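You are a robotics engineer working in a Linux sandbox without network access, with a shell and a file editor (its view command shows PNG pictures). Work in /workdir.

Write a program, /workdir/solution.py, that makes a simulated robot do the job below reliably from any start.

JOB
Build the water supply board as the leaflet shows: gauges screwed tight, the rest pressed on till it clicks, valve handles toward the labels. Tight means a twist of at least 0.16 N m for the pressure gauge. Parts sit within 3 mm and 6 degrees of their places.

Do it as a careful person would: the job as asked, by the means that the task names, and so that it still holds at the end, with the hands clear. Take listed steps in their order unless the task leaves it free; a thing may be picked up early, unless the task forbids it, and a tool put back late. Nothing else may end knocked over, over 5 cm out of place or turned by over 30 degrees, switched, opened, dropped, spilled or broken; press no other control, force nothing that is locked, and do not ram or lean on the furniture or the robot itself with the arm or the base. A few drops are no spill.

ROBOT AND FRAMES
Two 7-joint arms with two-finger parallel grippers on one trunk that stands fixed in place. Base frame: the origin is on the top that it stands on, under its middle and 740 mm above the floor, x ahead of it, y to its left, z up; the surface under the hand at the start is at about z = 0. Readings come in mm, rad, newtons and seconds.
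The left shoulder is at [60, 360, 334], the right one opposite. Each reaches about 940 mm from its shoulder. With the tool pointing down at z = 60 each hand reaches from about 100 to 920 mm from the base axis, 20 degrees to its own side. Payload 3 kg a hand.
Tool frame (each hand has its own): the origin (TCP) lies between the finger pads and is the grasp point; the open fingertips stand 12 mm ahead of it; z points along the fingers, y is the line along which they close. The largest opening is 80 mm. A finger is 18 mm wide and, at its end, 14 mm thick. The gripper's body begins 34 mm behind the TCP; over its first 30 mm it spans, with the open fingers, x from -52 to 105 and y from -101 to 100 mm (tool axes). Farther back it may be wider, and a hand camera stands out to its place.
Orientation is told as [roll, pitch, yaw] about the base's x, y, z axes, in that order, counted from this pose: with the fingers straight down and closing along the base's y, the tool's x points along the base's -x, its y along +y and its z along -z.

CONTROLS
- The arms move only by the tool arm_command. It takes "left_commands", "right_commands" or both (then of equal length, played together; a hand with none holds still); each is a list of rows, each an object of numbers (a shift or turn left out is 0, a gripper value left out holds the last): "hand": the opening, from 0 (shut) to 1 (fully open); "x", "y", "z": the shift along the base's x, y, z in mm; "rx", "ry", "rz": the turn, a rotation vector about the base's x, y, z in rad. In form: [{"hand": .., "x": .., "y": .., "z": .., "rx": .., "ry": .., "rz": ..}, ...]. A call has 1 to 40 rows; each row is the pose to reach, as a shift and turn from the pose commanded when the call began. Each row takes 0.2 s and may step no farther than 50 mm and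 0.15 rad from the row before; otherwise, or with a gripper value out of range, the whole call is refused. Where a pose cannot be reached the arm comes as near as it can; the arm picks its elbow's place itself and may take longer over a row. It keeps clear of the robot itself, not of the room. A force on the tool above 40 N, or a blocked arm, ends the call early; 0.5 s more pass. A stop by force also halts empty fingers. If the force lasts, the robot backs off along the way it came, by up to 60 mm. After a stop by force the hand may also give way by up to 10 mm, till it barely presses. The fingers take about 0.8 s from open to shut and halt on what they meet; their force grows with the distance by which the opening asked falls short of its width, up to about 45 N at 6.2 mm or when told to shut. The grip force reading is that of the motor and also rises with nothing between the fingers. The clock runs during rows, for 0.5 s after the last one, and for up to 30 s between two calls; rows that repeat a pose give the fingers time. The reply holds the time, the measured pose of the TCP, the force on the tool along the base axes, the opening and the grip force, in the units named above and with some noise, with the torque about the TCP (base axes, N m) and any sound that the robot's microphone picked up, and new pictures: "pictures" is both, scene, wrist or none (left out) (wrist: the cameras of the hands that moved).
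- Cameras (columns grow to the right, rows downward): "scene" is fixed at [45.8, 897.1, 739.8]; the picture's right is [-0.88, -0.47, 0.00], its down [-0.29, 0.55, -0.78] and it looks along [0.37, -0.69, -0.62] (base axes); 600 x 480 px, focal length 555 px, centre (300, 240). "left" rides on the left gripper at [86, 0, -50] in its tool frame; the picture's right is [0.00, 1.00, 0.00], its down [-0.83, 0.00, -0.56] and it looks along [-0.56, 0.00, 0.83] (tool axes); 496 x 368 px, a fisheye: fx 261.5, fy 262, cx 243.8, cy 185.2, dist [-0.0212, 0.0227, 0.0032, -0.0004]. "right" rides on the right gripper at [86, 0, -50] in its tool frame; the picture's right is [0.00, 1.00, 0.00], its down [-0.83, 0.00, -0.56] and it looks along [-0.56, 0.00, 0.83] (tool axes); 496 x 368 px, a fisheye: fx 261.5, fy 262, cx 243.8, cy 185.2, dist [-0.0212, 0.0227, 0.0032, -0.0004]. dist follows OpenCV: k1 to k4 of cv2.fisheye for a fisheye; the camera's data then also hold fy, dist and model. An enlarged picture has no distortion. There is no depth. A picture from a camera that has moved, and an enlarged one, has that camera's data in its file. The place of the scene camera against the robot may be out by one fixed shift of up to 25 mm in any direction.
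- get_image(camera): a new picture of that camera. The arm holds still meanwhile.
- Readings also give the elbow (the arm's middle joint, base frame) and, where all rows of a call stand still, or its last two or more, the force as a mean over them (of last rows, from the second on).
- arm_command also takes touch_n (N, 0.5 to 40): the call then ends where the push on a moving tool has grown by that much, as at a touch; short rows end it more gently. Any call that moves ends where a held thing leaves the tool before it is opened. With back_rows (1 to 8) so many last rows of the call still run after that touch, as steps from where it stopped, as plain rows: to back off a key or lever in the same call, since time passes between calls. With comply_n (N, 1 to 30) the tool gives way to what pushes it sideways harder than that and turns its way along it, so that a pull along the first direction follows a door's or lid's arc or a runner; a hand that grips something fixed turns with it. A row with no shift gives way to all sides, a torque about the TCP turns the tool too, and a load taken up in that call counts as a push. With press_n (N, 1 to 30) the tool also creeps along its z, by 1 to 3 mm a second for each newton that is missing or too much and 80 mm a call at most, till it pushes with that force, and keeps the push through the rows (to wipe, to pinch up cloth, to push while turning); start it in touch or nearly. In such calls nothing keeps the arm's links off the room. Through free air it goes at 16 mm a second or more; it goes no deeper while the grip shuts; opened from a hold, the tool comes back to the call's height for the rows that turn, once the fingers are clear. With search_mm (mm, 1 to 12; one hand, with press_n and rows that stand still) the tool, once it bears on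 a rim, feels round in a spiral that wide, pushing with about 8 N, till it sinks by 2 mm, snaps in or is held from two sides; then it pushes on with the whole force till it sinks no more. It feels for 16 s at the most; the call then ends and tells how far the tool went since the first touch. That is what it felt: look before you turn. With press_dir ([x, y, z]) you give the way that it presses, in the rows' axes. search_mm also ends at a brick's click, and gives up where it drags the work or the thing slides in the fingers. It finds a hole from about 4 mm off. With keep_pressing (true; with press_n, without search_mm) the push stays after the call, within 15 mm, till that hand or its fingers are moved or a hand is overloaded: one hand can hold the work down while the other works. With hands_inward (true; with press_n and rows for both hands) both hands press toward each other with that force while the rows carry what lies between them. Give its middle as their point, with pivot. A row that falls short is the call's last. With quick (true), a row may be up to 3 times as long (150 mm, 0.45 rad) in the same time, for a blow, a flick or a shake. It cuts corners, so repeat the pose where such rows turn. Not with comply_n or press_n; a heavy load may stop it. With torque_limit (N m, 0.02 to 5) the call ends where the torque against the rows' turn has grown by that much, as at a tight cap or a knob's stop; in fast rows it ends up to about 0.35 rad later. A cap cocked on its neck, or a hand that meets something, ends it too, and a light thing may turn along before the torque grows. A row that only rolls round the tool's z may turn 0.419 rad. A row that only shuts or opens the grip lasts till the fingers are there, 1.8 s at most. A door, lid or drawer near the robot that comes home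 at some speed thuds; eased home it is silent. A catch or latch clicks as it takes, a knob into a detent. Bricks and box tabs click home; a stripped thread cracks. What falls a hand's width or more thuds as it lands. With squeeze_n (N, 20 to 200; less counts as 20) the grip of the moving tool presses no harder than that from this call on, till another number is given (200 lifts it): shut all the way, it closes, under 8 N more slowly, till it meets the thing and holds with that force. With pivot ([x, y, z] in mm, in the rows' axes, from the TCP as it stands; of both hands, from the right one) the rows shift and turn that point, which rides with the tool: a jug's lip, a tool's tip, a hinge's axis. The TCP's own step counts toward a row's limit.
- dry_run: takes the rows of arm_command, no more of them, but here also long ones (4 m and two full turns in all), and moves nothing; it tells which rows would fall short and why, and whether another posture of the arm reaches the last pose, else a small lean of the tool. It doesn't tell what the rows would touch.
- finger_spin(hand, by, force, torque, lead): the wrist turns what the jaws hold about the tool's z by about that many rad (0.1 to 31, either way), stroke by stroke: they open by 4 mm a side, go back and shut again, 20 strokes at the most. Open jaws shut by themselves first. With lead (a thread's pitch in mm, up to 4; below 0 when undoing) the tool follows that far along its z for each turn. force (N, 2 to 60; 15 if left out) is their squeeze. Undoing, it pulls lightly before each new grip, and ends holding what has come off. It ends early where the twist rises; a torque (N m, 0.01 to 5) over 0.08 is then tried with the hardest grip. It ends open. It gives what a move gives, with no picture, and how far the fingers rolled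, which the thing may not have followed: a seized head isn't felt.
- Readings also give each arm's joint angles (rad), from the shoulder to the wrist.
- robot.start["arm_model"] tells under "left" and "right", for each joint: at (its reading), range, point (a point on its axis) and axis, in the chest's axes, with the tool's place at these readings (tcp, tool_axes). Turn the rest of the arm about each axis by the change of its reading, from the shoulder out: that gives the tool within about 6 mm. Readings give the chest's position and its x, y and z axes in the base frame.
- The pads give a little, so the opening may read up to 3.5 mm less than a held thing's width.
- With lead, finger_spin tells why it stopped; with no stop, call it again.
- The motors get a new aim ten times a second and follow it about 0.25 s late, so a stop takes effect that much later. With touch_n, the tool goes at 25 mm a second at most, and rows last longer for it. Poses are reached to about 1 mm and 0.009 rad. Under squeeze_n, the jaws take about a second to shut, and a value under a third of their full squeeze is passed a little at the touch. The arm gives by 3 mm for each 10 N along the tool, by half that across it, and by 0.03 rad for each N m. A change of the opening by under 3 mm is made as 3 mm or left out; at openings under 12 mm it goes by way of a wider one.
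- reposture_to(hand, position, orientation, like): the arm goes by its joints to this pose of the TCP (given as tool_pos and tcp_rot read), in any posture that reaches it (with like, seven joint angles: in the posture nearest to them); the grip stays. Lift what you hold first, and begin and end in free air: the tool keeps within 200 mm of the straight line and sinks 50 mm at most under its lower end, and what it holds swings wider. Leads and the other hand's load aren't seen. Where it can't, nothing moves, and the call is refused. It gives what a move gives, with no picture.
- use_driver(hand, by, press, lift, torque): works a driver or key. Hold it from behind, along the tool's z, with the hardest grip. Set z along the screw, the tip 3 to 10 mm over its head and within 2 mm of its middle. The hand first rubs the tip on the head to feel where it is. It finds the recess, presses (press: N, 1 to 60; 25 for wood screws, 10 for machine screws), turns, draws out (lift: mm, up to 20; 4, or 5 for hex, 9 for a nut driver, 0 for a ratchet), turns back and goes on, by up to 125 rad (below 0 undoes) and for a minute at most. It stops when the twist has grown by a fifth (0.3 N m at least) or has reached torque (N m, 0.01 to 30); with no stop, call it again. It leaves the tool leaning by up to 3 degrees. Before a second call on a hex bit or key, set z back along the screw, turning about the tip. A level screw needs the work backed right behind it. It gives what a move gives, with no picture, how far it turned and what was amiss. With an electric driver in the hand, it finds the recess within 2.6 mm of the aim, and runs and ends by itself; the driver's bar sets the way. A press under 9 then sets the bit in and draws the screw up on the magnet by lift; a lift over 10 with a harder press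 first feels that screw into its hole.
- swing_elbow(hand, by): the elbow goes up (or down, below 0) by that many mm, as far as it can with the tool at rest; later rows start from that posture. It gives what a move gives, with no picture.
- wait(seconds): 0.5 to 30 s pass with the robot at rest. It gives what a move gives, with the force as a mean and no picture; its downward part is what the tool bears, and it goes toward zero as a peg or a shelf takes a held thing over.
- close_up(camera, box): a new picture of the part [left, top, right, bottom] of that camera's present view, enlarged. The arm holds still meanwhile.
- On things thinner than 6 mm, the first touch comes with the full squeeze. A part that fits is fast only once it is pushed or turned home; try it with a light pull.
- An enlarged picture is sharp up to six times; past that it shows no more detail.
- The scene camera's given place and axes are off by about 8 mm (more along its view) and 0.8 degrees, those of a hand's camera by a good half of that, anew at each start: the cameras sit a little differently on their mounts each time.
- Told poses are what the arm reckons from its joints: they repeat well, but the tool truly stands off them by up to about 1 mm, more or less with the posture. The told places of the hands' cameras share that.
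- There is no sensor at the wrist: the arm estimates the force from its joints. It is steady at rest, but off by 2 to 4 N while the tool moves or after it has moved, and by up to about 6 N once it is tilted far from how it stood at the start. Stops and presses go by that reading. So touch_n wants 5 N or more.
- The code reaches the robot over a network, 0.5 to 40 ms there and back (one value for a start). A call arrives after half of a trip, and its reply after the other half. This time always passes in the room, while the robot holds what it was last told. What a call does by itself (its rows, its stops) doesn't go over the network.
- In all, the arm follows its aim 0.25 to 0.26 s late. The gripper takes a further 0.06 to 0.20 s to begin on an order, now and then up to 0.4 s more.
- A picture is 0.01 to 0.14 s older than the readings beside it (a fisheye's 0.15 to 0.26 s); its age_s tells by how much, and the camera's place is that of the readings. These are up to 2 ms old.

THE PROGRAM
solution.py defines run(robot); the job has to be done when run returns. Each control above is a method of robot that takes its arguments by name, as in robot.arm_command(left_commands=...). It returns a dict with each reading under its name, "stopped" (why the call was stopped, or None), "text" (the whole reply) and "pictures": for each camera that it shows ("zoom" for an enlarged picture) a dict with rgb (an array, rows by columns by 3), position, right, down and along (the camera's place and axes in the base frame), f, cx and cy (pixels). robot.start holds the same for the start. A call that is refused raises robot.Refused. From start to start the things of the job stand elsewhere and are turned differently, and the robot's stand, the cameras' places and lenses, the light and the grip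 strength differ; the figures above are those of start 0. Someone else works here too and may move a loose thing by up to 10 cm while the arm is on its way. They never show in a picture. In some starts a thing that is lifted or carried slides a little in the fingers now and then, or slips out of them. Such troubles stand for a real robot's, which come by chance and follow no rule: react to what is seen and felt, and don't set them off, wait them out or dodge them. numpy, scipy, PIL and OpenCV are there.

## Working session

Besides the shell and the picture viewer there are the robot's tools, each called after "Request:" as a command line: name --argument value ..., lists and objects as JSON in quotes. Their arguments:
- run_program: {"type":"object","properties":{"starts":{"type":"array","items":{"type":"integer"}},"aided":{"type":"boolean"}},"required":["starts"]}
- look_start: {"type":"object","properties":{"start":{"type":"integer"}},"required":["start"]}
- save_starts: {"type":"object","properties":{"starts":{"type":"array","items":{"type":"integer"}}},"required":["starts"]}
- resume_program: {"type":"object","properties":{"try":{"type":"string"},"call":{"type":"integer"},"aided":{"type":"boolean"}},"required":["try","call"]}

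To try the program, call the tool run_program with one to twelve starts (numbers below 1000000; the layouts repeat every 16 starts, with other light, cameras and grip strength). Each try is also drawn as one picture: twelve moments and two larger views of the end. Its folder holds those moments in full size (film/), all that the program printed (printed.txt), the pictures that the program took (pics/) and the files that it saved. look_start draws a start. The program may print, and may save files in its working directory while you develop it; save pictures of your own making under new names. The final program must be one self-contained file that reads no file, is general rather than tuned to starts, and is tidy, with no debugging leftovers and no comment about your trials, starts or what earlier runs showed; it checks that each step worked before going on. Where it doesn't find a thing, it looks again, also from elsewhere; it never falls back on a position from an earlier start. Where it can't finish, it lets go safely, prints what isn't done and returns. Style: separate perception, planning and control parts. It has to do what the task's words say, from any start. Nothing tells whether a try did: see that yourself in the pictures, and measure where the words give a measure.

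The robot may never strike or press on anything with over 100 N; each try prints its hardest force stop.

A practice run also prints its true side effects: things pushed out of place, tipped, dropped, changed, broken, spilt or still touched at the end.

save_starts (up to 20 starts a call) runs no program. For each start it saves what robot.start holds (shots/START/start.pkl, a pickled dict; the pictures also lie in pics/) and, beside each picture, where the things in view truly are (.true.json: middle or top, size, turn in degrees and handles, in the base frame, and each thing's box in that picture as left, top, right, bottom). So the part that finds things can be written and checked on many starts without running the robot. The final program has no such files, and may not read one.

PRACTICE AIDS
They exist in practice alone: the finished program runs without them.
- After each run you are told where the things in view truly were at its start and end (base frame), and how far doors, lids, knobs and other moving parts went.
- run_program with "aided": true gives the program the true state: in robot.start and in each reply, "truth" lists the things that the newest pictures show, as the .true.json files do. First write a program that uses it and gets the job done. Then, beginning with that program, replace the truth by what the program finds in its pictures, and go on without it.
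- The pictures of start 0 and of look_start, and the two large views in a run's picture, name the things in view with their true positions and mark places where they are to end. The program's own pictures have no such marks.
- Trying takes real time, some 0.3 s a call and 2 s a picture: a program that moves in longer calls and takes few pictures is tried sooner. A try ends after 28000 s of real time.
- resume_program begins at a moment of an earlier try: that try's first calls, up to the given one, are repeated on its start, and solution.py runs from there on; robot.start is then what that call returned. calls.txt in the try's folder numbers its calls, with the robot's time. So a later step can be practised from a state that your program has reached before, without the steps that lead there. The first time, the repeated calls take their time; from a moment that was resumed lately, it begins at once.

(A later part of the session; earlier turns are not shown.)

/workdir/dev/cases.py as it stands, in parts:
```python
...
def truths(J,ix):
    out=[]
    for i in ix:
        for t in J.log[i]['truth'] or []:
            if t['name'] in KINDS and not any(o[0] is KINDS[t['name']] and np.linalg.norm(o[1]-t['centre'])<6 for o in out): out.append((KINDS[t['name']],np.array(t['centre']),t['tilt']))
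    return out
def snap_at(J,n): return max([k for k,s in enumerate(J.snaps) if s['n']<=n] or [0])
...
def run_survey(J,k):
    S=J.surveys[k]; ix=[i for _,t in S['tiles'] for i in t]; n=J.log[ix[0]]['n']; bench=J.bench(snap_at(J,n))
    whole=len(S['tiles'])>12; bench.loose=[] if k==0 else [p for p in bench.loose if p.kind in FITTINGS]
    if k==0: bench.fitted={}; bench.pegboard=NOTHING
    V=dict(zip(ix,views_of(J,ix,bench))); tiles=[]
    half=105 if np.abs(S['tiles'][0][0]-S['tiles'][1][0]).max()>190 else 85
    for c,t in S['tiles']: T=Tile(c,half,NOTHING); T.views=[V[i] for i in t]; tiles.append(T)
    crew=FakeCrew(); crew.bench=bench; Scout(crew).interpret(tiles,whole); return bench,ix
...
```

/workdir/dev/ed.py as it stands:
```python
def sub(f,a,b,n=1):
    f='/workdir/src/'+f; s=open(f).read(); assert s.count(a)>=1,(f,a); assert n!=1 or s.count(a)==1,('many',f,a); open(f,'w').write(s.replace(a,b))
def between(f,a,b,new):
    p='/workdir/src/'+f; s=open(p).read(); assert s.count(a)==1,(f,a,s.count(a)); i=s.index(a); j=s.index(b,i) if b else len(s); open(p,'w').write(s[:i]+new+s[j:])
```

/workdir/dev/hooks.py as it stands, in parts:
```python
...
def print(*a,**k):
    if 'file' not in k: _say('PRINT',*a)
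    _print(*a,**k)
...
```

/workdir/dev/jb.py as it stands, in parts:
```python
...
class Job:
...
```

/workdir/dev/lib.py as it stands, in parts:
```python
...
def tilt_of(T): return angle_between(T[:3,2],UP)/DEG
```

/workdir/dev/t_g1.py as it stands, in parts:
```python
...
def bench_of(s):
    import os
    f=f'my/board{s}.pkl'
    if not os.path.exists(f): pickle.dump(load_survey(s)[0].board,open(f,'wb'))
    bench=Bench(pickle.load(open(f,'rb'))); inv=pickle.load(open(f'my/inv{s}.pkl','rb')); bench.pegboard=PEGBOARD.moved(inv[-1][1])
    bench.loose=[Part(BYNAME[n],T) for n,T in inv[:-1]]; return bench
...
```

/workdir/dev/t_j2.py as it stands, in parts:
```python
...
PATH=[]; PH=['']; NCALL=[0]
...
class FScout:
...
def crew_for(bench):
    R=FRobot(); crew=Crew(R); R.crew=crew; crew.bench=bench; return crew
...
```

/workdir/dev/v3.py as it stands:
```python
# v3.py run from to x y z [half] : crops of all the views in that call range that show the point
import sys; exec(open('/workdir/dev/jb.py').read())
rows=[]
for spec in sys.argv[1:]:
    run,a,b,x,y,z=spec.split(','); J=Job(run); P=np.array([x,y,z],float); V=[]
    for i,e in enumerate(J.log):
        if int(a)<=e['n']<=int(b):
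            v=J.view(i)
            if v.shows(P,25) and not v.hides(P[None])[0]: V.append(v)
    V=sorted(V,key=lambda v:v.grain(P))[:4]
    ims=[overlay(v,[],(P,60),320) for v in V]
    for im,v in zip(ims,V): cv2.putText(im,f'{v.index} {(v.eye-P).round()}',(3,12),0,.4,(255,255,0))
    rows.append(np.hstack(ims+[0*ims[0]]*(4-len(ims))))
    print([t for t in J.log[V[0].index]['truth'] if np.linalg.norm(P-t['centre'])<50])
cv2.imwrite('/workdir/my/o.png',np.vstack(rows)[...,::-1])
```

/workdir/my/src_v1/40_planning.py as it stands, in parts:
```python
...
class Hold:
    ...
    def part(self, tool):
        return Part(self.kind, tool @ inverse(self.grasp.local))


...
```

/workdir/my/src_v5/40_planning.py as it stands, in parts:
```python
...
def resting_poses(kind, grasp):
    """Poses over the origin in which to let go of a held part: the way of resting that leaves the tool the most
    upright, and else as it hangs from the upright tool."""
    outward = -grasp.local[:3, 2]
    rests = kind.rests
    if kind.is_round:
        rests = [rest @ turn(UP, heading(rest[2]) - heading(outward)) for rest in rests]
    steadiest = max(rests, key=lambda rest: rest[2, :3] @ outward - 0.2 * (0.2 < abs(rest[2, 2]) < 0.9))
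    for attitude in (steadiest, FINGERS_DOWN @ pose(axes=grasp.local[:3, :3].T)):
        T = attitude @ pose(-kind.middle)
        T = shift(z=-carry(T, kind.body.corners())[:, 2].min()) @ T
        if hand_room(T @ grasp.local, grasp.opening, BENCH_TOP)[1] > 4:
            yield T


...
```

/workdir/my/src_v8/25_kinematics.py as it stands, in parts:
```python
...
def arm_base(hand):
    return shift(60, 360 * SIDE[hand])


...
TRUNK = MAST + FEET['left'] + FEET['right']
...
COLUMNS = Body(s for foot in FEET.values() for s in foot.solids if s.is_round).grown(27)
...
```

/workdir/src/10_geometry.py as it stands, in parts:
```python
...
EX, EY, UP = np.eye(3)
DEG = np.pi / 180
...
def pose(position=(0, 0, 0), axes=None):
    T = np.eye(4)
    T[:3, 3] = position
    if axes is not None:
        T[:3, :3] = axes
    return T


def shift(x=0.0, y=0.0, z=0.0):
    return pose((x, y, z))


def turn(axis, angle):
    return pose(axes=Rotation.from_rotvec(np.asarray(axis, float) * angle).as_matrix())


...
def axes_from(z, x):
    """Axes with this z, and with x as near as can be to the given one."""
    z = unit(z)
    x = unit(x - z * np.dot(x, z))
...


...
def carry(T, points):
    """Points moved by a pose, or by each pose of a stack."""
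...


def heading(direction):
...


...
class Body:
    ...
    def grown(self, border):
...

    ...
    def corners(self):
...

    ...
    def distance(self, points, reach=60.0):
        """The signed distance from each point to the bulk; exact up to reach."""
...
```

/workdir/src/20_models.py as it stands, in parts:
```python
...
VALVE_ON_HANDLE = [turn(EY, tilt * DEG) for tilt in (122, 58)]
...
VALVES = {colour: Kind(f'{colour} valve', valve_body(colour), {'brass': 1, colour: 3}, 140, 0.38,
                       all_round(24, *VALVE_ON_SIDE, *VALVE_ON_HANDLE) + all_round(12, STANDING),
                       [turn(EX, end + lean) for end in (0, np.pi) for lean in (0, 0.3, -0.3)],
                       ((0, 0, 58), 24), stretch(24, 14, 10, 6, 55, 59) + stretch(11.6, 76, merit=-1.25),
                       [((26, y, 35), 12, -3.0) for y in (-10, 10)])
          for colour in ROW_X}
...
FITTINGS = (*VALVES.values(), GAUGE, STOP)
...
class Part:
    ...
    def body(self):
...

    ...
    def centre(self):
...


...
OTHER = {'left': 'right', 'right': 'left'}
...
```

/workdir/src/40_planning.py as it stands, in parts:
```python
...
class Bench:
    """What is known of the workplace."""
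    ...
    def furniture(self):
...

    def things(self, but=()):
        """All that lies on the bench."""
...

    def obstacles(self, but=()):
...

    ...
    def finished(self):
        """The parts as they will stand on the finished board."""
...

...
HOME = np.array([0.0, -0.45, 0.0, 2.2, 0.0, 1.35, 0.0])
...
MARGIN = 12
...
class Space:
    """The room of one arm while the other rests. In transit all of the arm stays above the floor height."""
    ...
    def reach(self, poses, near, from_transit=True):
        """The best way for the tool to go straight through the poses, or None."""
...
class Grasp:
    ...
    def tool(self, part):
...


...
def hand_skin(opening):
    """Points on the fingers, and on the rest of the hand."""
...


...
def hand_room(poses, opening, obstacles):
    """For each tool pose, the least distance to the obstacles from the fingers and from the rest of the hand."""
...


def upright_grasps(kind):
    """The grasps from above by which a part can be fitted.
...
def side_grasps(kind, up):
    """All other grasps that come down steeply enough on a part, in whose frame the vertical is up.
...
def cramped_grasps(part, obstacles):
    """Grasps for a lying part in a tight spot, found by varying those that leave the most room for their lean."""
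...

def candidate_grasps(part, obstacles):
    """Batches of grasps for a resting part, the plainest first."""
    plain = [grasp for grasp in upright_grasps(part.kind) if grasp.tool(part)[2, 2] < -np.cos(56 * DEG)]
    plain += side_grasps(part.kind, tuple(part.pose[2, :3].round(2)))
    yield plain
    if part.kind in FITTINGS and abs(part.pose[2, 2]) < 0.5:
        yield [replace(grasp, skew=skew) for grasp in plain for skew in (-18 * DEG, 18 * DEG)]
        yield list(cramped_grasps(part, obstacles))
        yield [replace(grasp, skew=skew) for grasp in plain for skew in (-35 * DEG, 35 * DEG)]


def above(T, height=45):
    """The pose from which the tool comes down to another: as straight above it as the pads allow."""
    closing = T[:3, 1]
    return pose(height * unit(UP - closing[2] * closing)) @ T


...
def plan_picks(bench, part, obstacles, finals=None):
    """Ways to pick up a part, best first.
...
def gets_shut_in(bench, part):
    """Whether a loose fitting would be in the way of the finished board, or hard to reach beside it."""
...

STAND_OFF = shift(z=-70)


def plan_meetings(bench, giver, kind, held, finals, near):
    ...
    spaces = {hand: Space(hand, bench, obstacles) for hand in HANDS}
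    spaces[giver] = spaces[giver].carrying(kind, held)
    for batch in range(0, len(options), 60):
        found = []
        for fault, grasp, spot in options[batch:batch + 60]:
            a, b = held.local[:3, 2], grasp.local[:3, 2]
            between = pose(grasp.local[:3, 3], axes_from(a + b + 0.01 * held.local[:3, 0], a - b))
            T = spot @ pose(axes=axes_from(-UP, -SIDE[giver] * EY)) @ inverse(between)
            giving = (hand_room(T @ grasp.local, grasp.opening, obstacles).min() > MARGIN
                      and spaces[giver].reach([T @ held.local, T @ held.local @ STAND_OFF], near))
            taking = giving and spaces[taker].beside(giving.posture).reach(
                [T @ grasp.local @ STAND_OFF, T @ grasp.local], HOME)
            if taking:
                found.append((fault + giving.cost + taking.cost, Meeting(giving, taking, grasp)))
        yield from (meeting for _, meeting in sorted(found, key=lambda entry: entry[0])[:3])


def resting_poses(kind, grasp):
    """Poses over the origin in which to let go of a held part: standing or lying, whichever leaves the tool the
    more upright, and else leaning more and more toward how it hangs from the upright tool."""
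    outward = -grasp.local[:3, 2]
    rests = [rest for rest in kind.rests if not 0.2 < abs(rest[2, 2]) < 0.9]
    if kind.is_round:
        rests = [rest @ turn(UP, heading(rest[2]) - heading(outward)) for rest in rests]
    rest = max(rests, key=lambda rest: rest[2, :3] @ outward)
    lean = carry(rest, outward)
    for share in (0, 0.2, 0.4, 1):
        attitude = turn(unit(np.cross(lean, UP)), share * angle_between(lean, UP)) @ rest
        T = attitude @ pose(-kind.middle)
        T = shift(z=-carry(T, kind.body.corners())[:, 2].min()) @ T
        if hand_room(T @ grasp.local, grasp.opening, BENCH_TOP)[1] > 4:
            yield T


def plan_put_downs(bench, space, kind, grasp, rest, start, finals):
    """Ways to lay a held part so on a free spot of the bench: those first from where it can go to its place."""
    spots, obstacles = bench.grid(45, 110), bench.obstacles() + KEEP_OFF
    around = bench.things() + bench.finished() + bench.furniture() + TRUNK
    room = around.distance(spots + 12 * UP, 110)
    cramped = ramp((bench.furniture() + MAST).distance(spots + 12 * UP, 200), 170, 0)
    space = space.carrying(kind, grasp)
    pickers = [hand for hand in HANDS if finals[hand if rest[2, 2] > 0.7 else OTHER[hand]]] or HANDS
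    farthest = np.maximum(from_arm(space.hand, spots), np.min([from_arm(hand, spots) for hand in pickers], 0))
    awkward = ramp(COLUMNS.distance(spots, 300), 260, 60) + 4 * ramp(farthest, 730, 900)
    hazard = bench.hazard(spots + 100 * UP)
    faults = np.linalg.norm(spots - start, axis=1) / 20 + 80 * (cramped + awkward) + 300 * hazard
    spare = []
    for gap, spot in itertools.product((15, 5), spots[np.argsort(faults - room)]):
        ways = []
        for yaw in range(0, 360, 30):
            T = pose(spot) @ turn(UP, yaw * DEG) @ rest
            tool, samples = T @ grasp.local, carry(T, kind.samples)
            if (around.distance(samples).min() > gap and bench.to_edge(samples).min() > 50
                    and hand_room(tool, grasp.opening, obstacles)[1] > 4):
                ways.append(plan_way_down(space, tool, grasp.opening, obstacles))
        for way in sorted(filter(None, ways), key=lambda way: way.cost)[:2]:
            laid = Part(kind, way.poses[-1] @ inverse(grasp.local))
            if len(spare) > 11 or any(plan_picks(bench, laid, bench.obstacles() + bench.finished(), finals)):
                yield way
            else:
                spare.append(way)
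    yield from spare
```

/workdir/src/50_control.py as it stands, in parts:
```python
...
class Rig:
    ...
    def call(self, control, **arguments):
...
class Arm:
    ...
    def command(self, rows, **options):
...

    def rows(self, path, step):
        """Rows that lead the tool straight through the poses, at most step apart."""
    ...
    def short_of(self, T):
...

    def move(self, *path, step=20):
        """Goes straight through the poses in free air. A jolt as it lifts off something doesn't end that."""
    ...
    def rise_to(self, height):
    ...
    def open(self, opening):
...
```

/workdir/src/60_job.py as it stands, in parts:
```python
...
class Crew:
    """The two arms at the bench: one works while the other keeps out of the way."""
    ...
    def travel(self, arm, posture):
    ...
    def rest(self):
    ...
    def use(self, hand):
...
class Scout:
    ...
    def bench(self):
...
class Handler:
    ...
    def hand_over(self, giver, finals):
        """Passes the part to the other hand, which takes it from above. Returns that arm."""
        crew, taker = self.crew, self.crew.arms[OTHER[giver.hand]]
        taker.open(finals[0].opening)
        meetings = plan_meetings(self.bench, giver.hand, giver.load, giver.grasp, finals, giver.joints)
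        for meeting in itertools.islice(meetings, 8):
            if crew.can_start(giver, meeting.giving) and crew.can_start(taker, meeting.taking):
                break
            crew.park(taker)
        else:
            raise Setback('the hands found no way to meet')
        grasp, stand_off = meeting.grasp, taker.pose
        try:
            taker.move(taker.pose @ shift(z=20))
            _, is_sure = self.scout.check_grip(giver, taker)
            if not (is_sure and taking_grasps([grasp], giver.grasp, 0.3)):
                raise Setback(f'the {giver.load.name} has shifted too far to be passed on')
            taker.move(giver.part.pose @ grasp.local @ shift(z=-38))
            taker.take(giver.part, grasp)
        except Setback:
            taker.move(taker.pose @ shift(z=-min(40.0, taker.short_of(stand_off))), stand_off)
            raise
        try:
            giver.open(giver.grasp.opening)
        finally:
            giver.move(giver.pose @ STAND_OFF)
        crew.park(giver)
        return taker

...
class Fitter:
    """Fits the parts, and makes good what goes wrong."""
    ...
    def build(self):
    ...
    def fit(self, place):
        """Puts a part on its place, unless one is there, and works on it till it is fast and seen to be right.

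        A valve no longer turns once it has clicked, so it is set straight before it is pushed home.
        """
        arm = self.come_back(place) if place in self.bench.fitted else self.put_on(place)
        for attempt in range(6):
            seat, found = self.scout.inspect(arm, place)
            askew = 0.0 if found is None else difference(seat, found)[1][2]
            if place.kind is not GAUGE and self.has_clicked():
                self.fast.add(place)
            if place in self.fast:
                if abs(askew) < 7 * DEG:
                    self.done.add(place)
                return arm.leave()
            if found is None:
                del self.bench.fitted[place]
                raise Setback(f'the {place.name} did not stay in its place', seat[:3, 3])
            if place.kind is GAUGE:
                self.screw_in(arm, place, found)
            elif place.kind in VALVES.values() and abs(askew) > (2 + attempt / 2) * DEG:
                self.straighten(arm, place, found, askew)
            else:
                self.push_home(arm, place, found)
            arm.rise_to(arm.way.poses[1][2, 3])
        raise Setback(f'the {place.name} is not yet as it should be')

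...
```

```bash
cd /workdir; export OMP_NUM_THREADS=1 OPENBLAS_NUM_THREADS=1; python - <<'E'
exec(open('/workdir/dev/ed.py').read())
between('40_planning.py','def candidate_grasps','def above(','''def candidate_grasps(part, obstacles):
    """Batches of grasps for a resting part, the plainest first."""
    def sound(grasps):
        """Skewed fingers at the very end of a part would only push it away."""
        return [grasp for grasp in grasps if grasp.local[2, 3] > 2]

    plain = [grasp for grasp in upright_grasps(part.kind) if grasp.tool(part)[2, 2] < -np.cos(62 * DEG)]
    plain += side_grasps(part.kind, tuple(part.pose[2, :3].round(2)))
    yield plain
    if part.kind in FITTINGS and abs(part.pose[2, 2]) < 0.6:
        yield [replace(grasp, skew=skew) for grasp in sound(plain) for skew in (-18 * DEG, 18 * DEG)]
        yield sound(cramped_grasps(part, obstacles))
        yield [replace(grasp, skew=skew) for grasp in sound(plain) for skew in (-35 * DEG, 35 * DEG)]


''')
sub('40_planning.py',"""            giving = (hand_room(T @ grasp.local, grasp.opening, obstacles).min() > MARGIN
                      and spaces[giver].reach([T @ held.local, T @ held.local @ STAND_OFF], near))
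""","""            giving = (all(hand_room(T @ each.local @ BACKWARD, each.opening, obstacles).min() > MARGIN
                          for each in (held, grasp))
                      and spaces[giver].reach([T @ held.local, T @ held.local @ STAND_OFF], near))
""")
sub('40_planning.py',"""STAND_OFF = shift(z=-70)
""","""STAND_OFF = shift(z=-70)
BACKWARD = np.linspace(np.eye(4), STAND_OFF, 4)
""")
sub('60_job.py',"""            giver.move(giver.pose @ STAND_OFF)
""","""            giver.command(giver.rows([giver.pose @ STAND_OFF], 20))
""")
sub('60_job.py',"abs(askew) < 7 * DEG","abs(askew) < 6 * DEG")
E
cat dev/t_j2.py; cat > dev/t_u10.py <<'E'
import sys; exec(open('/workdir/dev/cases.py').read())
def dd(p): return '%s %s t%.0f c%.2f'%(p.kind.name,p.centre.round().astype(int).tolist(),tilt_of(p.pose),p.certainty)
for run,a in (('034_start64',807),('034_start66',965)):
    J=Job(run)
    for k,S in enumerate(J.surveys):
        n=J.log[[i for _,t in S['tiles'] for i in t][0]]['n']
        if a<=n<a+500:
            t0=time.time(); bench,ix=run_survey(J,k); tr=[x for x in truths(J,ix) if x[1][2]<55]
            print(run,n,'%.0fs'%(time.time()-t0),'MISSED',[(k.name,c.round().tolist(),t) for k,c,t in tr if not any(p.kind is k and np.linalg.norm(p.centre-c)<10 for p in bench.loose)],
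              'FALSE',[dd(p) for p in bench.loose if not any(p.kind is k and np.linalg.norm(p.centre-c)<10 for k,c,t in tr)],[dd(p) for p in bench.loose if p.kind is VALVES['blue']],flush=True)
E
timeout 560 python dev/t_u10.py
```

```text
# the whole job with the real control code on an ideal robot: where loads travel
import sys; argv=sys.argv; __name__='x'
exec(open('/workdir/dev/t_g1.py').read())
PATH=[]; PH=['']; NCALL=[0]
class FRobot:
    class Refused(Exception): pass
    def __init__(s): s.q={h:PARKED.copy() for h in HANDS}; s.w={h:80. for h in HANDS}; s.expect=24; s.start=s.reply(); s.crew=None
    def reply(s):
        r={'stopped':None,'text':''}
        for h in HANDS:
            T=tool_pose(h,s.q[h]); r.update({h+'_tool_pos':T[:3,3],h+'_tcp_rot':roll_pitch_yaw(T@FINGERS_DOWN),h+'_joint angles':s.q[h],h+'_grip_width':s.w[h],h+'_force':np.zeros(3)})
        return r
    def get_image(s,camera): return dict(s.reply(),pictures={camera:dict(rgb=np.zeros((8,8,3),np.uint8),f=261,cx=4,cy=4)})
    def note(s,h,qs,what):
        arm=s.crew.arms[h]
        if arm.load:
            P=carry(tool_pose(h,np.array(qs)),carry(inverse(arm.grasp.local),arm.load.middle))
            for a,b in zip(P,P[1:]): PATH.append((PH[0]+what,*(a+b)/2,np.linalg.norm(a-b)))
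    def reposture_to(s,hand,position,orientation,like):
        NCALL[0]+=1; s.note(hand,np.linspace(s.q[hand],like,12),' swing'); s.q[hand]=np.array(like); return s.reply()
    def dry_run(s,**a): return s.reply()
    def arm_command(s,**a):
        h=next(h for h in HANDS if h+'_commands' in a); T0=tool_pose(h,s.q[h]); qs=[s.q[h]]; NCALL[0]+=1
        assert len(a[h+'_commands'])<=40
        for row in a[h+'_commands']:
            if 'hand' in row: s.w[h]=row['hand']*80 or s.expect; continue
            T=pose(T0[:3,3]+[row.get(k,0) for k in 'xyz'],Rotation.from_rotvec([row.get(k,0) for k in('rx','ry','rz')]).as_matrix()@T0[:3,:3])
            o=postures(h,T,288)
            if len(o): qs.append(o[joint_distance(o,qs[-1]).argmin()])
        s.note(h,qs,' line') if len(qs)>1 else None; s.q[h]=qs[-1]; return s.reply()
class FScout:
    def examine(s,p,h): return p
    def recheck(s,*a): pass
    def check_grip(s,*a): return None,True
    def search(s,*a): pass
_take=Arm.take
def take(self,part,grasp): self.rig.robot.expect=grasp.width; PH[0]='lift' if PH[0]!='meet' else 'meet'; return _take(self,part,grasp)
Arm.take=take
def phase(cls,name,label):
    f=getattr(cls,name)
    def g(*a,**k): PH[0]=label; return f(*a,**k)
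    setattr(cls,name,g)
phase(Handler,'hand_over','meet'); phase(Handler,'put_down','put'); phase(Fitter,'come_over','seat'); phase(Handler,'pick_up','lift')
_pd=Handler.put_down
def pd(self,arm):
    _pd(self,arm); p=self.bench.loose[-1]; p.pose=shift(z=-p.body.corners()[:,2].min())@p.pose; PUTS.append(f'{p.kind.name}{p.centre[:2].round().astype(int).tolist()}t{tilt_of(p.pose):.0f}')
Handler.put_down=pd; PUTS=[]
def fit(self,place):
    arm=self.handler.fetch(place)
    if not self.come_over(arm,arm.grasp,place): raise Setback('no seating')
    arm.load=None; self.bench.fitted[place]=Part(place.kind,self.bench.seat(place)); self.done.add(place); arm.leave()
Fitter.fit=fit
_p=Fitter.persist; Fitter.persist=lambda s,t,n:_p(s,t,min(n,2))
def crew_for(bench):
    R=FRobot(); crew=Crew(R); R.crew=crew; crew.bench=bench; return crew
def report(bench):
    P=np.array([p[1:] for p in PATH]); ph=np.array([p[0] for p in PATH]); L=carry(inverse(bench.board),P[:,:3])
    d=np.minimum(L[:,:2]-BENCH_LOW,BENCH_HIGH-L[:,:2]).min(1); z=(L[:,2]-15).clip(1,None); r=0.3*np.exp(-d/(1.2*z*(z/130)**0.5))
    return 'risk %.0f len %.1fm'%((r*P[:,3]).sum(),P[:,3].sum()/1e3)+' | '+' '.join(f"{k}:{(r*P[:,3])[ph==k].sum():.0f}/z{np.average(L[ph==k,2],weights=P[ph==k,3]+1e-9):.0f}/{L[ph==k,2].max():.0f}" for k in sorted(set(ph)))
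for s in map(int,argv[1:]):
    bench=bench_of(s); T0=time.process_time(); PATH.clear(); PUTS.clear(); NCALL[0]=0
    bench.loose=[p for p in bench.loose if not (s==2 and np.linalg.norm(p.centre[:2]-(313,50))<5)]
    f=Fitter(crew_for(bench),FScout()); f.build(); print(s,'done',len(f.done),'t',round(time.process_time()-T0),'puts',len(PUTS),'calls',NCALL[0],report(bench),flush=True)
034_start64 820 28s MISSED [] FALSE [] ['blue valve [487, 562, 15] t94 c1.00', 'blue valve [267, 233, 22] t112 c0.76']
034_start64 950 83s MISSED [] FALSE [] ['blue valve [266, 234, 22] t112 c0.77', 'blue valve [488, 562, 15] t94 c0.79']
034_start64 1161 93s MISSED [] FALSE [] ['blue valve [266, 235, 21] t112 c0.70']
034_start66 1000 29s MISSED [] FALSE [] ['blue valve [464, 303, 19] t122 c0.71']
034_start66 1089 93s MISSED [] FALSE [] ['blue valve [465, 302, 20] t124 c0.69']
034_start66 1218 110s MISSED [] FALSE [] ['blue valve [465, 302, 20] t124 c0.73']
034_start66 1373 115s MISSED [] FALSE [] ['blue valve [465, 301, 19] t122 c0.72']
```

```bash
cd /workdir; export OMP_NUM_THREADS=1 OPENBLAS_NUM_THREADS=1; cat > dev/t_j4.py <<'E'
# the whole job with the valves resting on their handles
import sys; layouts=list(map(int,sys.argv[1:])); sys.argv=sys.argv[:1]
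exec(open('/workdir/dev/t_j2.py').read())
for s in layouts:
    bench=bench_of(s); T0=time.process_time(); PATH.clear(); PUTS.clear(); NCALL[0]=0; rng=np.random.default_rng(s); n=0
    bench.loose=[p for p in bench.loose if not (s==2 and np.linalg.norm(p.centre[:2]-(313,50))<5)]
    for p in bench.loose:
        if p.kind in VALVES.values():
            for _ in range(30):
                T=pose(p.centre*(1,1,0)+np.r_[rng.normal(0,25,2),0])@turn(UP,rng.uniform(0,7))@VALVE_ON_HANDLE[n%2]@pose(-p.kind.middle)
                T=shift(z=-carry(T,p.kind.body.corners())[:,2].min())@T
                if (bench.things([p])+bench.furniture()+TRUNK).distance(carry(T,p.kind.samples)).min()>1: p.pose=T; n+=1; break
    f=Fitter(crew_for(bench),FScout()); f.build(); print(s,'changed',n,'done',len(f.done),'t',round(time.process_time()-T0),'puts',PUTS,flush=True)
E
(timeout 570 python dev/t_j4.py 0 1 2 3 4 5 > my/a.txt 2>&1 &  timeout 570 python dev/t_j4.py 8 9 10 11 12 13 > my/b.txt 2>&1; wait); cat my/a.txt my/b.txt | cut -c1-300
```

```text
0 changed 4 done 12 t 59 puts ['gauge[546, 372]t0', 'end stop[635, -338]t90', 'gauge[365, -293]t0']
1 changed 5 done 12 t 74 puts ['blue valve[637, 361]t150', 'gauge[409, -437]t90', 'blue valve[140, 8]t105', 'blue valve[140, 8]t150']
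2 changed 4 done 12 t 101 puts ['end stop[495, -532]t90', 'red header[360, -532]t0', 'end stop[495, 178]t90', 'blue valve[540, 178]t0']
3 changed 4 done 12 t 51 puts ['gauge[633, 362]t0', 'blue valve[633, 362]t12']
4 changed 3 done 12 t 63 puts ['blue valve[636, 359]t105', 'blue valve[546, 182]t105']
Setback: the blue valve could not be gripped.
Setback: the blue valve could not be gripped.
5 changed 3 done 11 t 67 puts ['end stop[590, 516]t90', 'gauge[590, 516]t0']
8 changed 4 done 12 t 78 puts ['gauge[275, -332]t0', 'red valve[410, -420]t0', 'end stop[140, 23]t90', 'end stop[410, -287]t90']
9 changed 3 done 12 t 101 puts ['gauge[635, 362]t90', 'end stop[365, -569]t90', 'end stop[545, 273]t90', 'blue valve[590, 318]t12']
10 changed 4 done 12 t 48 puts ['gauge[539, -577]t0', 'end stop[404, -532]t90']
11 changed 5 done 12 t 58 puts ['gauge[632, -472]t0', 'blue valve[408, -338]t105', 'gauge[636, 459]t0', 'blue valve[139, 18]t0', 'end stop[633, -383]t90']
12 changed 3 done 12 t 65 puts ['blue valve[453, -238]t135', 'gauge[364, -193]t72', 'red valve[408, -238]t12']
13 changed 5 done 12 t 67 puts ['gauge[635, 361]t90', 'blue header[410, -526]t0', 'blue valve[590, 316]t0']
```

```bash
cd /workdir; export OMP_NUM_THREADS=1 OPENBLAS_NUM_THREADS=1; python - <<'E'
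exec(open('/workdir/dev/ed.py').read())
sub('40_planning.py',"    rests = [rest for rest in kind.rests if not 0.2 < abs(rest[2, 2]) < 0.9]\n    if kind.is_round:\n        rests = [rest @ turn(UP, heading(rest[2]) - heading(outward)) for rest in rests]\n",
"    rests = kind.rests\n    if kind.is_round:\n        rests = [rest @ turn(UP, heading(rest[2]) - heading(outward)) for rest in rests\n                 if not 0.2 < abs(rest[2, 2]) < 0.9]\n")
E
cat > dev/t_u11.py <<'E'
import sys; exec(open('/workdir/dev/cases.py').read())
J=Job('034_start70'); b=J.bench(snap_at(J,650)); p=min(b.loose,key=lambda p:np.linalg.norm(p.centre-(95,264,12))); print(p.centre,p.pose[:3,2],TRUNK.distance(carry(p.pose,p.kind.samples)).min())
C0=COLUMNS
for m in (0,-4,-8,-12,-16,-20):
    KEEP_OFF=TRUNK+C0.grown(m); t0=time.time()
    P=list(itertools.islice(plan_picks(b,p,b.obstacles([p])),3)); print(m,'%.0fs'%(time.time()-t0),[(x.hand,x.grasp.local[:3,3].round(1).tolist(),round(x.grasp.skew/DEG),round(180-tilt_of(x.way.poses[-1]))) for x in P],flush=True)
E
python dev/t_u11.py; grep -h "near the robot" runs/0[23]*/log.txt | sed -E 's/ +/ /g' | cut -c1-200 | head -20; grep -ln "COLUMNS\|column" dev/*.py
```

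```text
[ 95.8  263.96  12.19] [-0.6 -0.8 -0. ] 6.411957
0 1s []
-4 1s []
-8 1s []
-12 1s []
-16 1s []
-20 1s [('right', [8.7, -5.0, 15.5], -18, 30), ('right', [8.7, -5.0, 15.5], -18, 30), ('right', [10.2, -2.0, 15.5], -19, 30)]
1297 2157 3483 [arm_command] stopped: stopped in row 5 (left hand): the arm was blocked (arm near the robot's body); the commanded pose is now the measured one
dev/t_k5.py
dev/t_u11.py
```

```bash
cd /workdir; export OMP_NUM_THREADS=1 OPENBLAS_NUM_THREADS=1; cat >> dev/t_j4.py <<'E'
    for p in bench.loose: print('  left',p.kind.name,p.centre.round(),tilt_of(p.pose),p.pose[:3,2], bench.board[:3,3])
E
python dev/t_j4.py 5 1 | cut -c1-250; python dev/v3.py 034_start70,560,700,95,264,12
```

```text
Setback: the blue valve could not be gripped.
Setback: the blue valve could not be gripped.
5 changed 3 done 11 t 65 puts ['end stop[590, 516]t90', 'gauge[590, 516]t0']
  left blue valve [123. 466.  19.] 121.99999999992839 [-0.81  0.26 -0.53] [329.84  95.14   0.03]
1 changed 5 done 12 t 94 puts ['blue valve[637, 361]t122', 'gauge[409, -437]t90', 'blue valve[140, 8]t122', 'blue valve[140, 8]t122']
[{'name': 'brass end stop', 'centre': [95.0, 264.0, 12.0], 'size': [24.0, 24.0, 31.0], 'yaw': 144.0, 'tilt': 90, 'foot_top_z': [-3.0, 28.0]}]
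```

View /workdir/my/o.png

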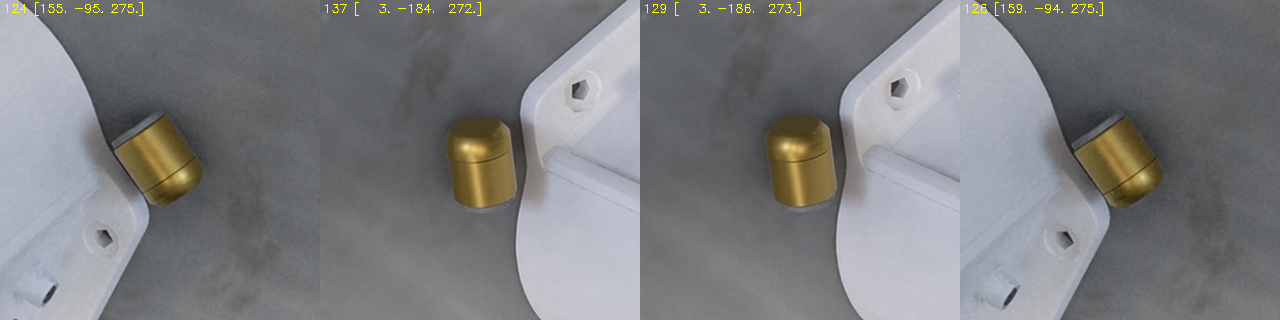

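```bash
cd /workdir; cat dev/t_k5.py | head -40; grep -l "near the robot" runs/*/log.txt runs/*/printed.txt 2>/dev/null | head -20
```

```text
exec(open('/workdir/dev/jb.py').read())
R=pickle.load(open('/workdir/my/R2.pkl','rb'))
def feat(h,q):
    C=ball_centres(h,q); m=BALL_LINKS==8; T=tool_pose(h,q)
    col=(COLUMNS.distance(C[m],200)-BALL_RADII[m]).min()
    w=(BALL_LINKS>=5)&(BALL_LINKS<8); colw=(COLUMNS.distance(C[w],200)-BALL_RADII[w]).min()
    me=BALL_LINKS>=7; th=BALL_LINKS<=3
    own=(np.linalg.norm(C[me,None]-C[th],axis=-1)-BALL_RADII[me,None]-BALL_RADII[th]).min()
    f5=BALL_LINKS==5; hs=(np.linalg.norm(C[m,None]-C[f5],axis=-1)-BALL_RADII[m,None]-BALL_RADII[f5]).min()
    return np.array([col,colw,own,hs,from_arm(h,T[:3,3]),T[2,3]]).round()
seen=set()
for run,n,h,a,b,w,got,o in R:
    if got is None and (run,tuple(b.round(2))) not in seen:
        seen.add((run,tuple(b.round(2)))); print(run[2:3],run[-2:],n,h[0],'w%.0f'%w,b,feat(h,b),'from',feat(h,a),'%.2f'%a[3])
for lo,hi in ((2.6,2.7),(2.7,2.75),(2.75,2.8),(2.8,2.85),(2.85,2.88),(2.88,2.92)):
    s=[r for r in R if lo<r[4][3]<=hi]; print(lo,hi,len(s),sum(r[6] is None for r in s))
runs/034_start58/log.txt
```

```bash
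cd /workdir; export OMP_NUM_THREADS=1 OPENBLAS_NUM_THREADS=1; python - <<'E'
exec(open('/workdir/dev/ed.py').read())
sub('40_planning.py',"""            if len(spare) > 11 or any(plan_picks(bench, laid, bench.obstacles() + bench.finished(), finals)):
""","""            picks = plan_picks(bench, laid, bench.obstacles() + bench.finished(), finals)
            if len(spare) > 11 or (any(picks) and not gets_shut_in(bench, laid)):
""")
E
cat > dev/x20.py <<'E'
def run(robot):
    global KEEP_OFF
    crew=Crew(robot); bench=crew.bench=Bench(shift(330,-104))
    for arm in crew.arms.values(): arm.rise_to(430)
    RAW=COLUMNS.grown(-27); KEEP_OFF=TRUNK
    def gap(T,w): return [round(float(RAW.distance(carry(T,p),100).min()),1) for p in hand_skin(round(w))]
    for hand,col,bearing,lean,spin in (('right','left',-60,30,0),('right','left',-60,45,0),('right','left',-30,20,0),('left','left',0,30,0),('left','left',-45,40,0),('left','left',50,30,0)):
        arm=crew.use(hand); arm.open(43); out=carry(turn(UP,bearing*DEG),EX); c=arm_base(col)[:3,3]
        def at(r,flip):
            z=-(UP*np.cos(lean*DEG)+out*np.sin(lean*DEG))
            return pose(c+r*out+62*UP,axes_from(z,flip*out))
        space=Space(hand,bench,bench.obstacles(),crew.arms[OTHER[hand]].joints)
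        ways=[(space.reach([shift(z=60)@at(190,f),at(150,f),at(110,f)],HOME),f) for f in (1,-1)]
        ways=[w for w in ways if w[0]]
        if not ways: print(hand,bearing,lean,'no way'); continue
        way,f=min(ways,key=lambda w:w[0].cost)
        if not crew.travel(arm,way.posture): print('no travel'); continue
        try:
            arm.move(at(150,f)); res=[]; last=150
            for r in range(145,80,-5):
                if min(gap(at(r,f),43))<3: break
                reply=crew.rig.call('dry_run',**{hand+'_commands':arm.rows([at(r,f)],30)})
                ok=not any('fall short' in k for k in reply); res.append((r,gap(at(r,f),43),ok)); last=r
                if not ok: print(reply['text'][:300]); break
            print(hand,bearing,lean,'flip',f,res[-3:])
            reply=arm.command(arm.rows([at(last,f)],3),touch_n=8); print('  real:',reply['stopped'],'short',round(arm.short_of(at(last,f)),1),gap(arm.pose,43))
            arm.move(at(150,f),way.poses[0])
        except Setback as e: print(e)
E
bash dev/mk.sh dev/x20.py
```

```text
2742 solution.py
```

Request:
run_program --starts '[70]' --aided true

```text
start 70: the program ran to its end; ended at 43 s after 43 calls; force stops 0; side effects: none; picture: runs/035_start70/film.png
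truly, at the start (base frame, mm): cold water header middle [224.0, -528.0, 32.0], turned -9.0 degrees; hot water header middle [470.0, -267.0, 32.0], turned -103.0 degrees; pressure gauge middle [398.0, 413.0, 22.0], turned 81.0 degrees; pressure gauge middle [403.0, 118.0, 20.0], turned 179.0 degrees; cold ball valve middle [482.0, 116.0, 15.0], turned -17.0 degrees; cold ball valve middle [490.0, 342.0, 21.0], turned 27.0 degrees; cold ball valve middle [177.0, 128.0, 15.0], turned -25.0 degrees; hot ball valve middle [590.0, 176.0, 15.0], turned -109.0 degrees; hot ball valve middle [250.0, 410.0, 15.0], turned -117.0 degrees; brass end stop middle [137.0, 243.0, 12.0], turned 30.0 degrees; brass end stop middle [335.0, 395.0, 12.0], turned -76.0 degrees; brass end stop middle [602.0, 337.0, 12.0], turned 177.0 degrees; fitting pegboard middle [365.0, 240.0, 10.0], turned -90.0 degrees; leaflet middle [639.0, -105.0, 193.0], turned -90.0 degrees
truly, at the end (base frame, mm): cold water header middle [224.0, -528.0, 32.0], turned -9.0 degrees; hot water header middle [470.0, -267.0, 32.0], turned -103.0 degrees; pressure gauge middle [398.0, 413.0, 22.0], turned 81.0 degrees; pressure gauge middle [403.0, 118.0, 20.0], turned 179.0 degrees; cold ball valve middle [482.0, 116.0, 15.0], turned -17.0 degrees; cold ball valve middle [490.0, 342.0, 21.0], turned 27.0 degrees; hot ball valve middle [590.0, 176.0, 15.0], turned -109.0 degrees; hot ball valve middle [250.0, 410.0, 15.0], turned -117.0 degrees; brass end stop middle [335.0, 395.0, 12.0], turned -76.0 degrees; brass end stop middle [602.0, 337.0, 12.0], turned 177.0 degrees
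right hand would fall short: row 1 (row 1: the arm would meet the robot's body; short by 3.0 mm and 0.0 rad; no clear posture reaches the last pose from here; it does with the tool turned by [0.087, 0.227, 0.087] rad about the base axes)
right -60 30 flip 1 [(135, [49.1, 45.2], True), (130, [44.2, 40.2], True), (125, [39.3, 35.2], False)]
  real: None short 2.5 [41.5, 37.6]
right hand would fall short: row 2 (row 2: the arm would meet the robot's body; short by 3.0 mm and 0.0 rad; no clear posture reaches the last pose from here)
right -60 45 flip 1 [(125, [38.2, 51.3], True), (120, [33.3, 46.3], True), (115, [28.4, 41.3], False)]
  real: None short 3.4 [31.7, 44.6]
right hand would fall short: row 1 (row 1: the arm would meet the robot's body; short by 8.0 mm and 0.0 rad; no clear posture reaches the last pose from here; it does with the tool turned by [-0.052, 0.244, 0.07] rad about the base axes)
right -30 20 flip 1 [(140, [55.2, 40.3], True), (135, [50.3, 35.3], True), (130, [45.4, 30.3], False)]
  real: None short 7.8 [53.0, 38.0]
left 0 30 no way
left -45 40 no way
left 50 30 no way
```

```bash
cd /workdir; ls; ls my | head -50; wc -l src/*.py; ls runs | tail -20; cat dev/mk.sh dev/j2.sh
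```

```text
__pycache__
dev
log.txt
my
pics
runs
shots
solution.py
src
start0
R.pkl
R2.pkl
Ra.pkl
Rb.pkl
a.txt
b.txt
board0.pkl
board1.pkl
board10.pkl
board11.pkl
board12.pkl
board13.pkl
board14.pkl
board15.pkl
board2.pkl
board3.pkl
board4.pkl
board5.pkl
board6.pkl
board7.pkl
board8.pkl
board9.pkl
brd.png
c1.png
cal.pkl
cal16.pkl
cal2.py
ga.txt
gb.txt
held_030_start0.pkl
held_030_start12.pkl
held_030_start8.pkl
inv0.pkl
inv1.pkl
inv10.pkl
inv11.pkl
inv12.pkl
inv13.pkl
inv14.pkl
inv15.pkl
inv2.pkl
inv3.pkl
inv4.pkl
inv5.pkl
inv6.pkl
inv7.pkl
inv8.pkl
inv9.pkl
leaf.png
m0.png
    14 src/00_head.py
   185 src/10_geometry.py
   234 src/20_models.py
    87 src/25_kinematics.py
   259 src/30_vision.py
   375 src/35_perception.py
   605 src/40_planning.py
   258 src/50_control.py
   564 src/60_job.py
  2581 total
033_start51
033_start52
033_start53
033_start54
033_start55
033_start56
033_start57
034_start58
034_start59
034_start60
034_start61
034_start62
034_start63
034_start64
034_start65
034_start66
034_start67
034_start68
034_start70
035_start70
#!/bin/bash
cd /workdir; cat src/*.py dev/hooks.py "$@" > solution.py; python -m py_compile solution.py && wc -l solution.py
cd /workdir; export OMP_NUM_THREADS=1 OPENBLAS_NUM_THREADS=1; (timeout 570 python dev/t_j2.py 0 1 2 3 4 5 6 7 > my/ga.txt 2>&1 & timeout 570 python dev/t_j2.py 8 9 10 11 12 13 14 15 > my/gb.txt 2>&1; wait); cat my/ga.txt my/gb.txt | cut -c1-250
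```

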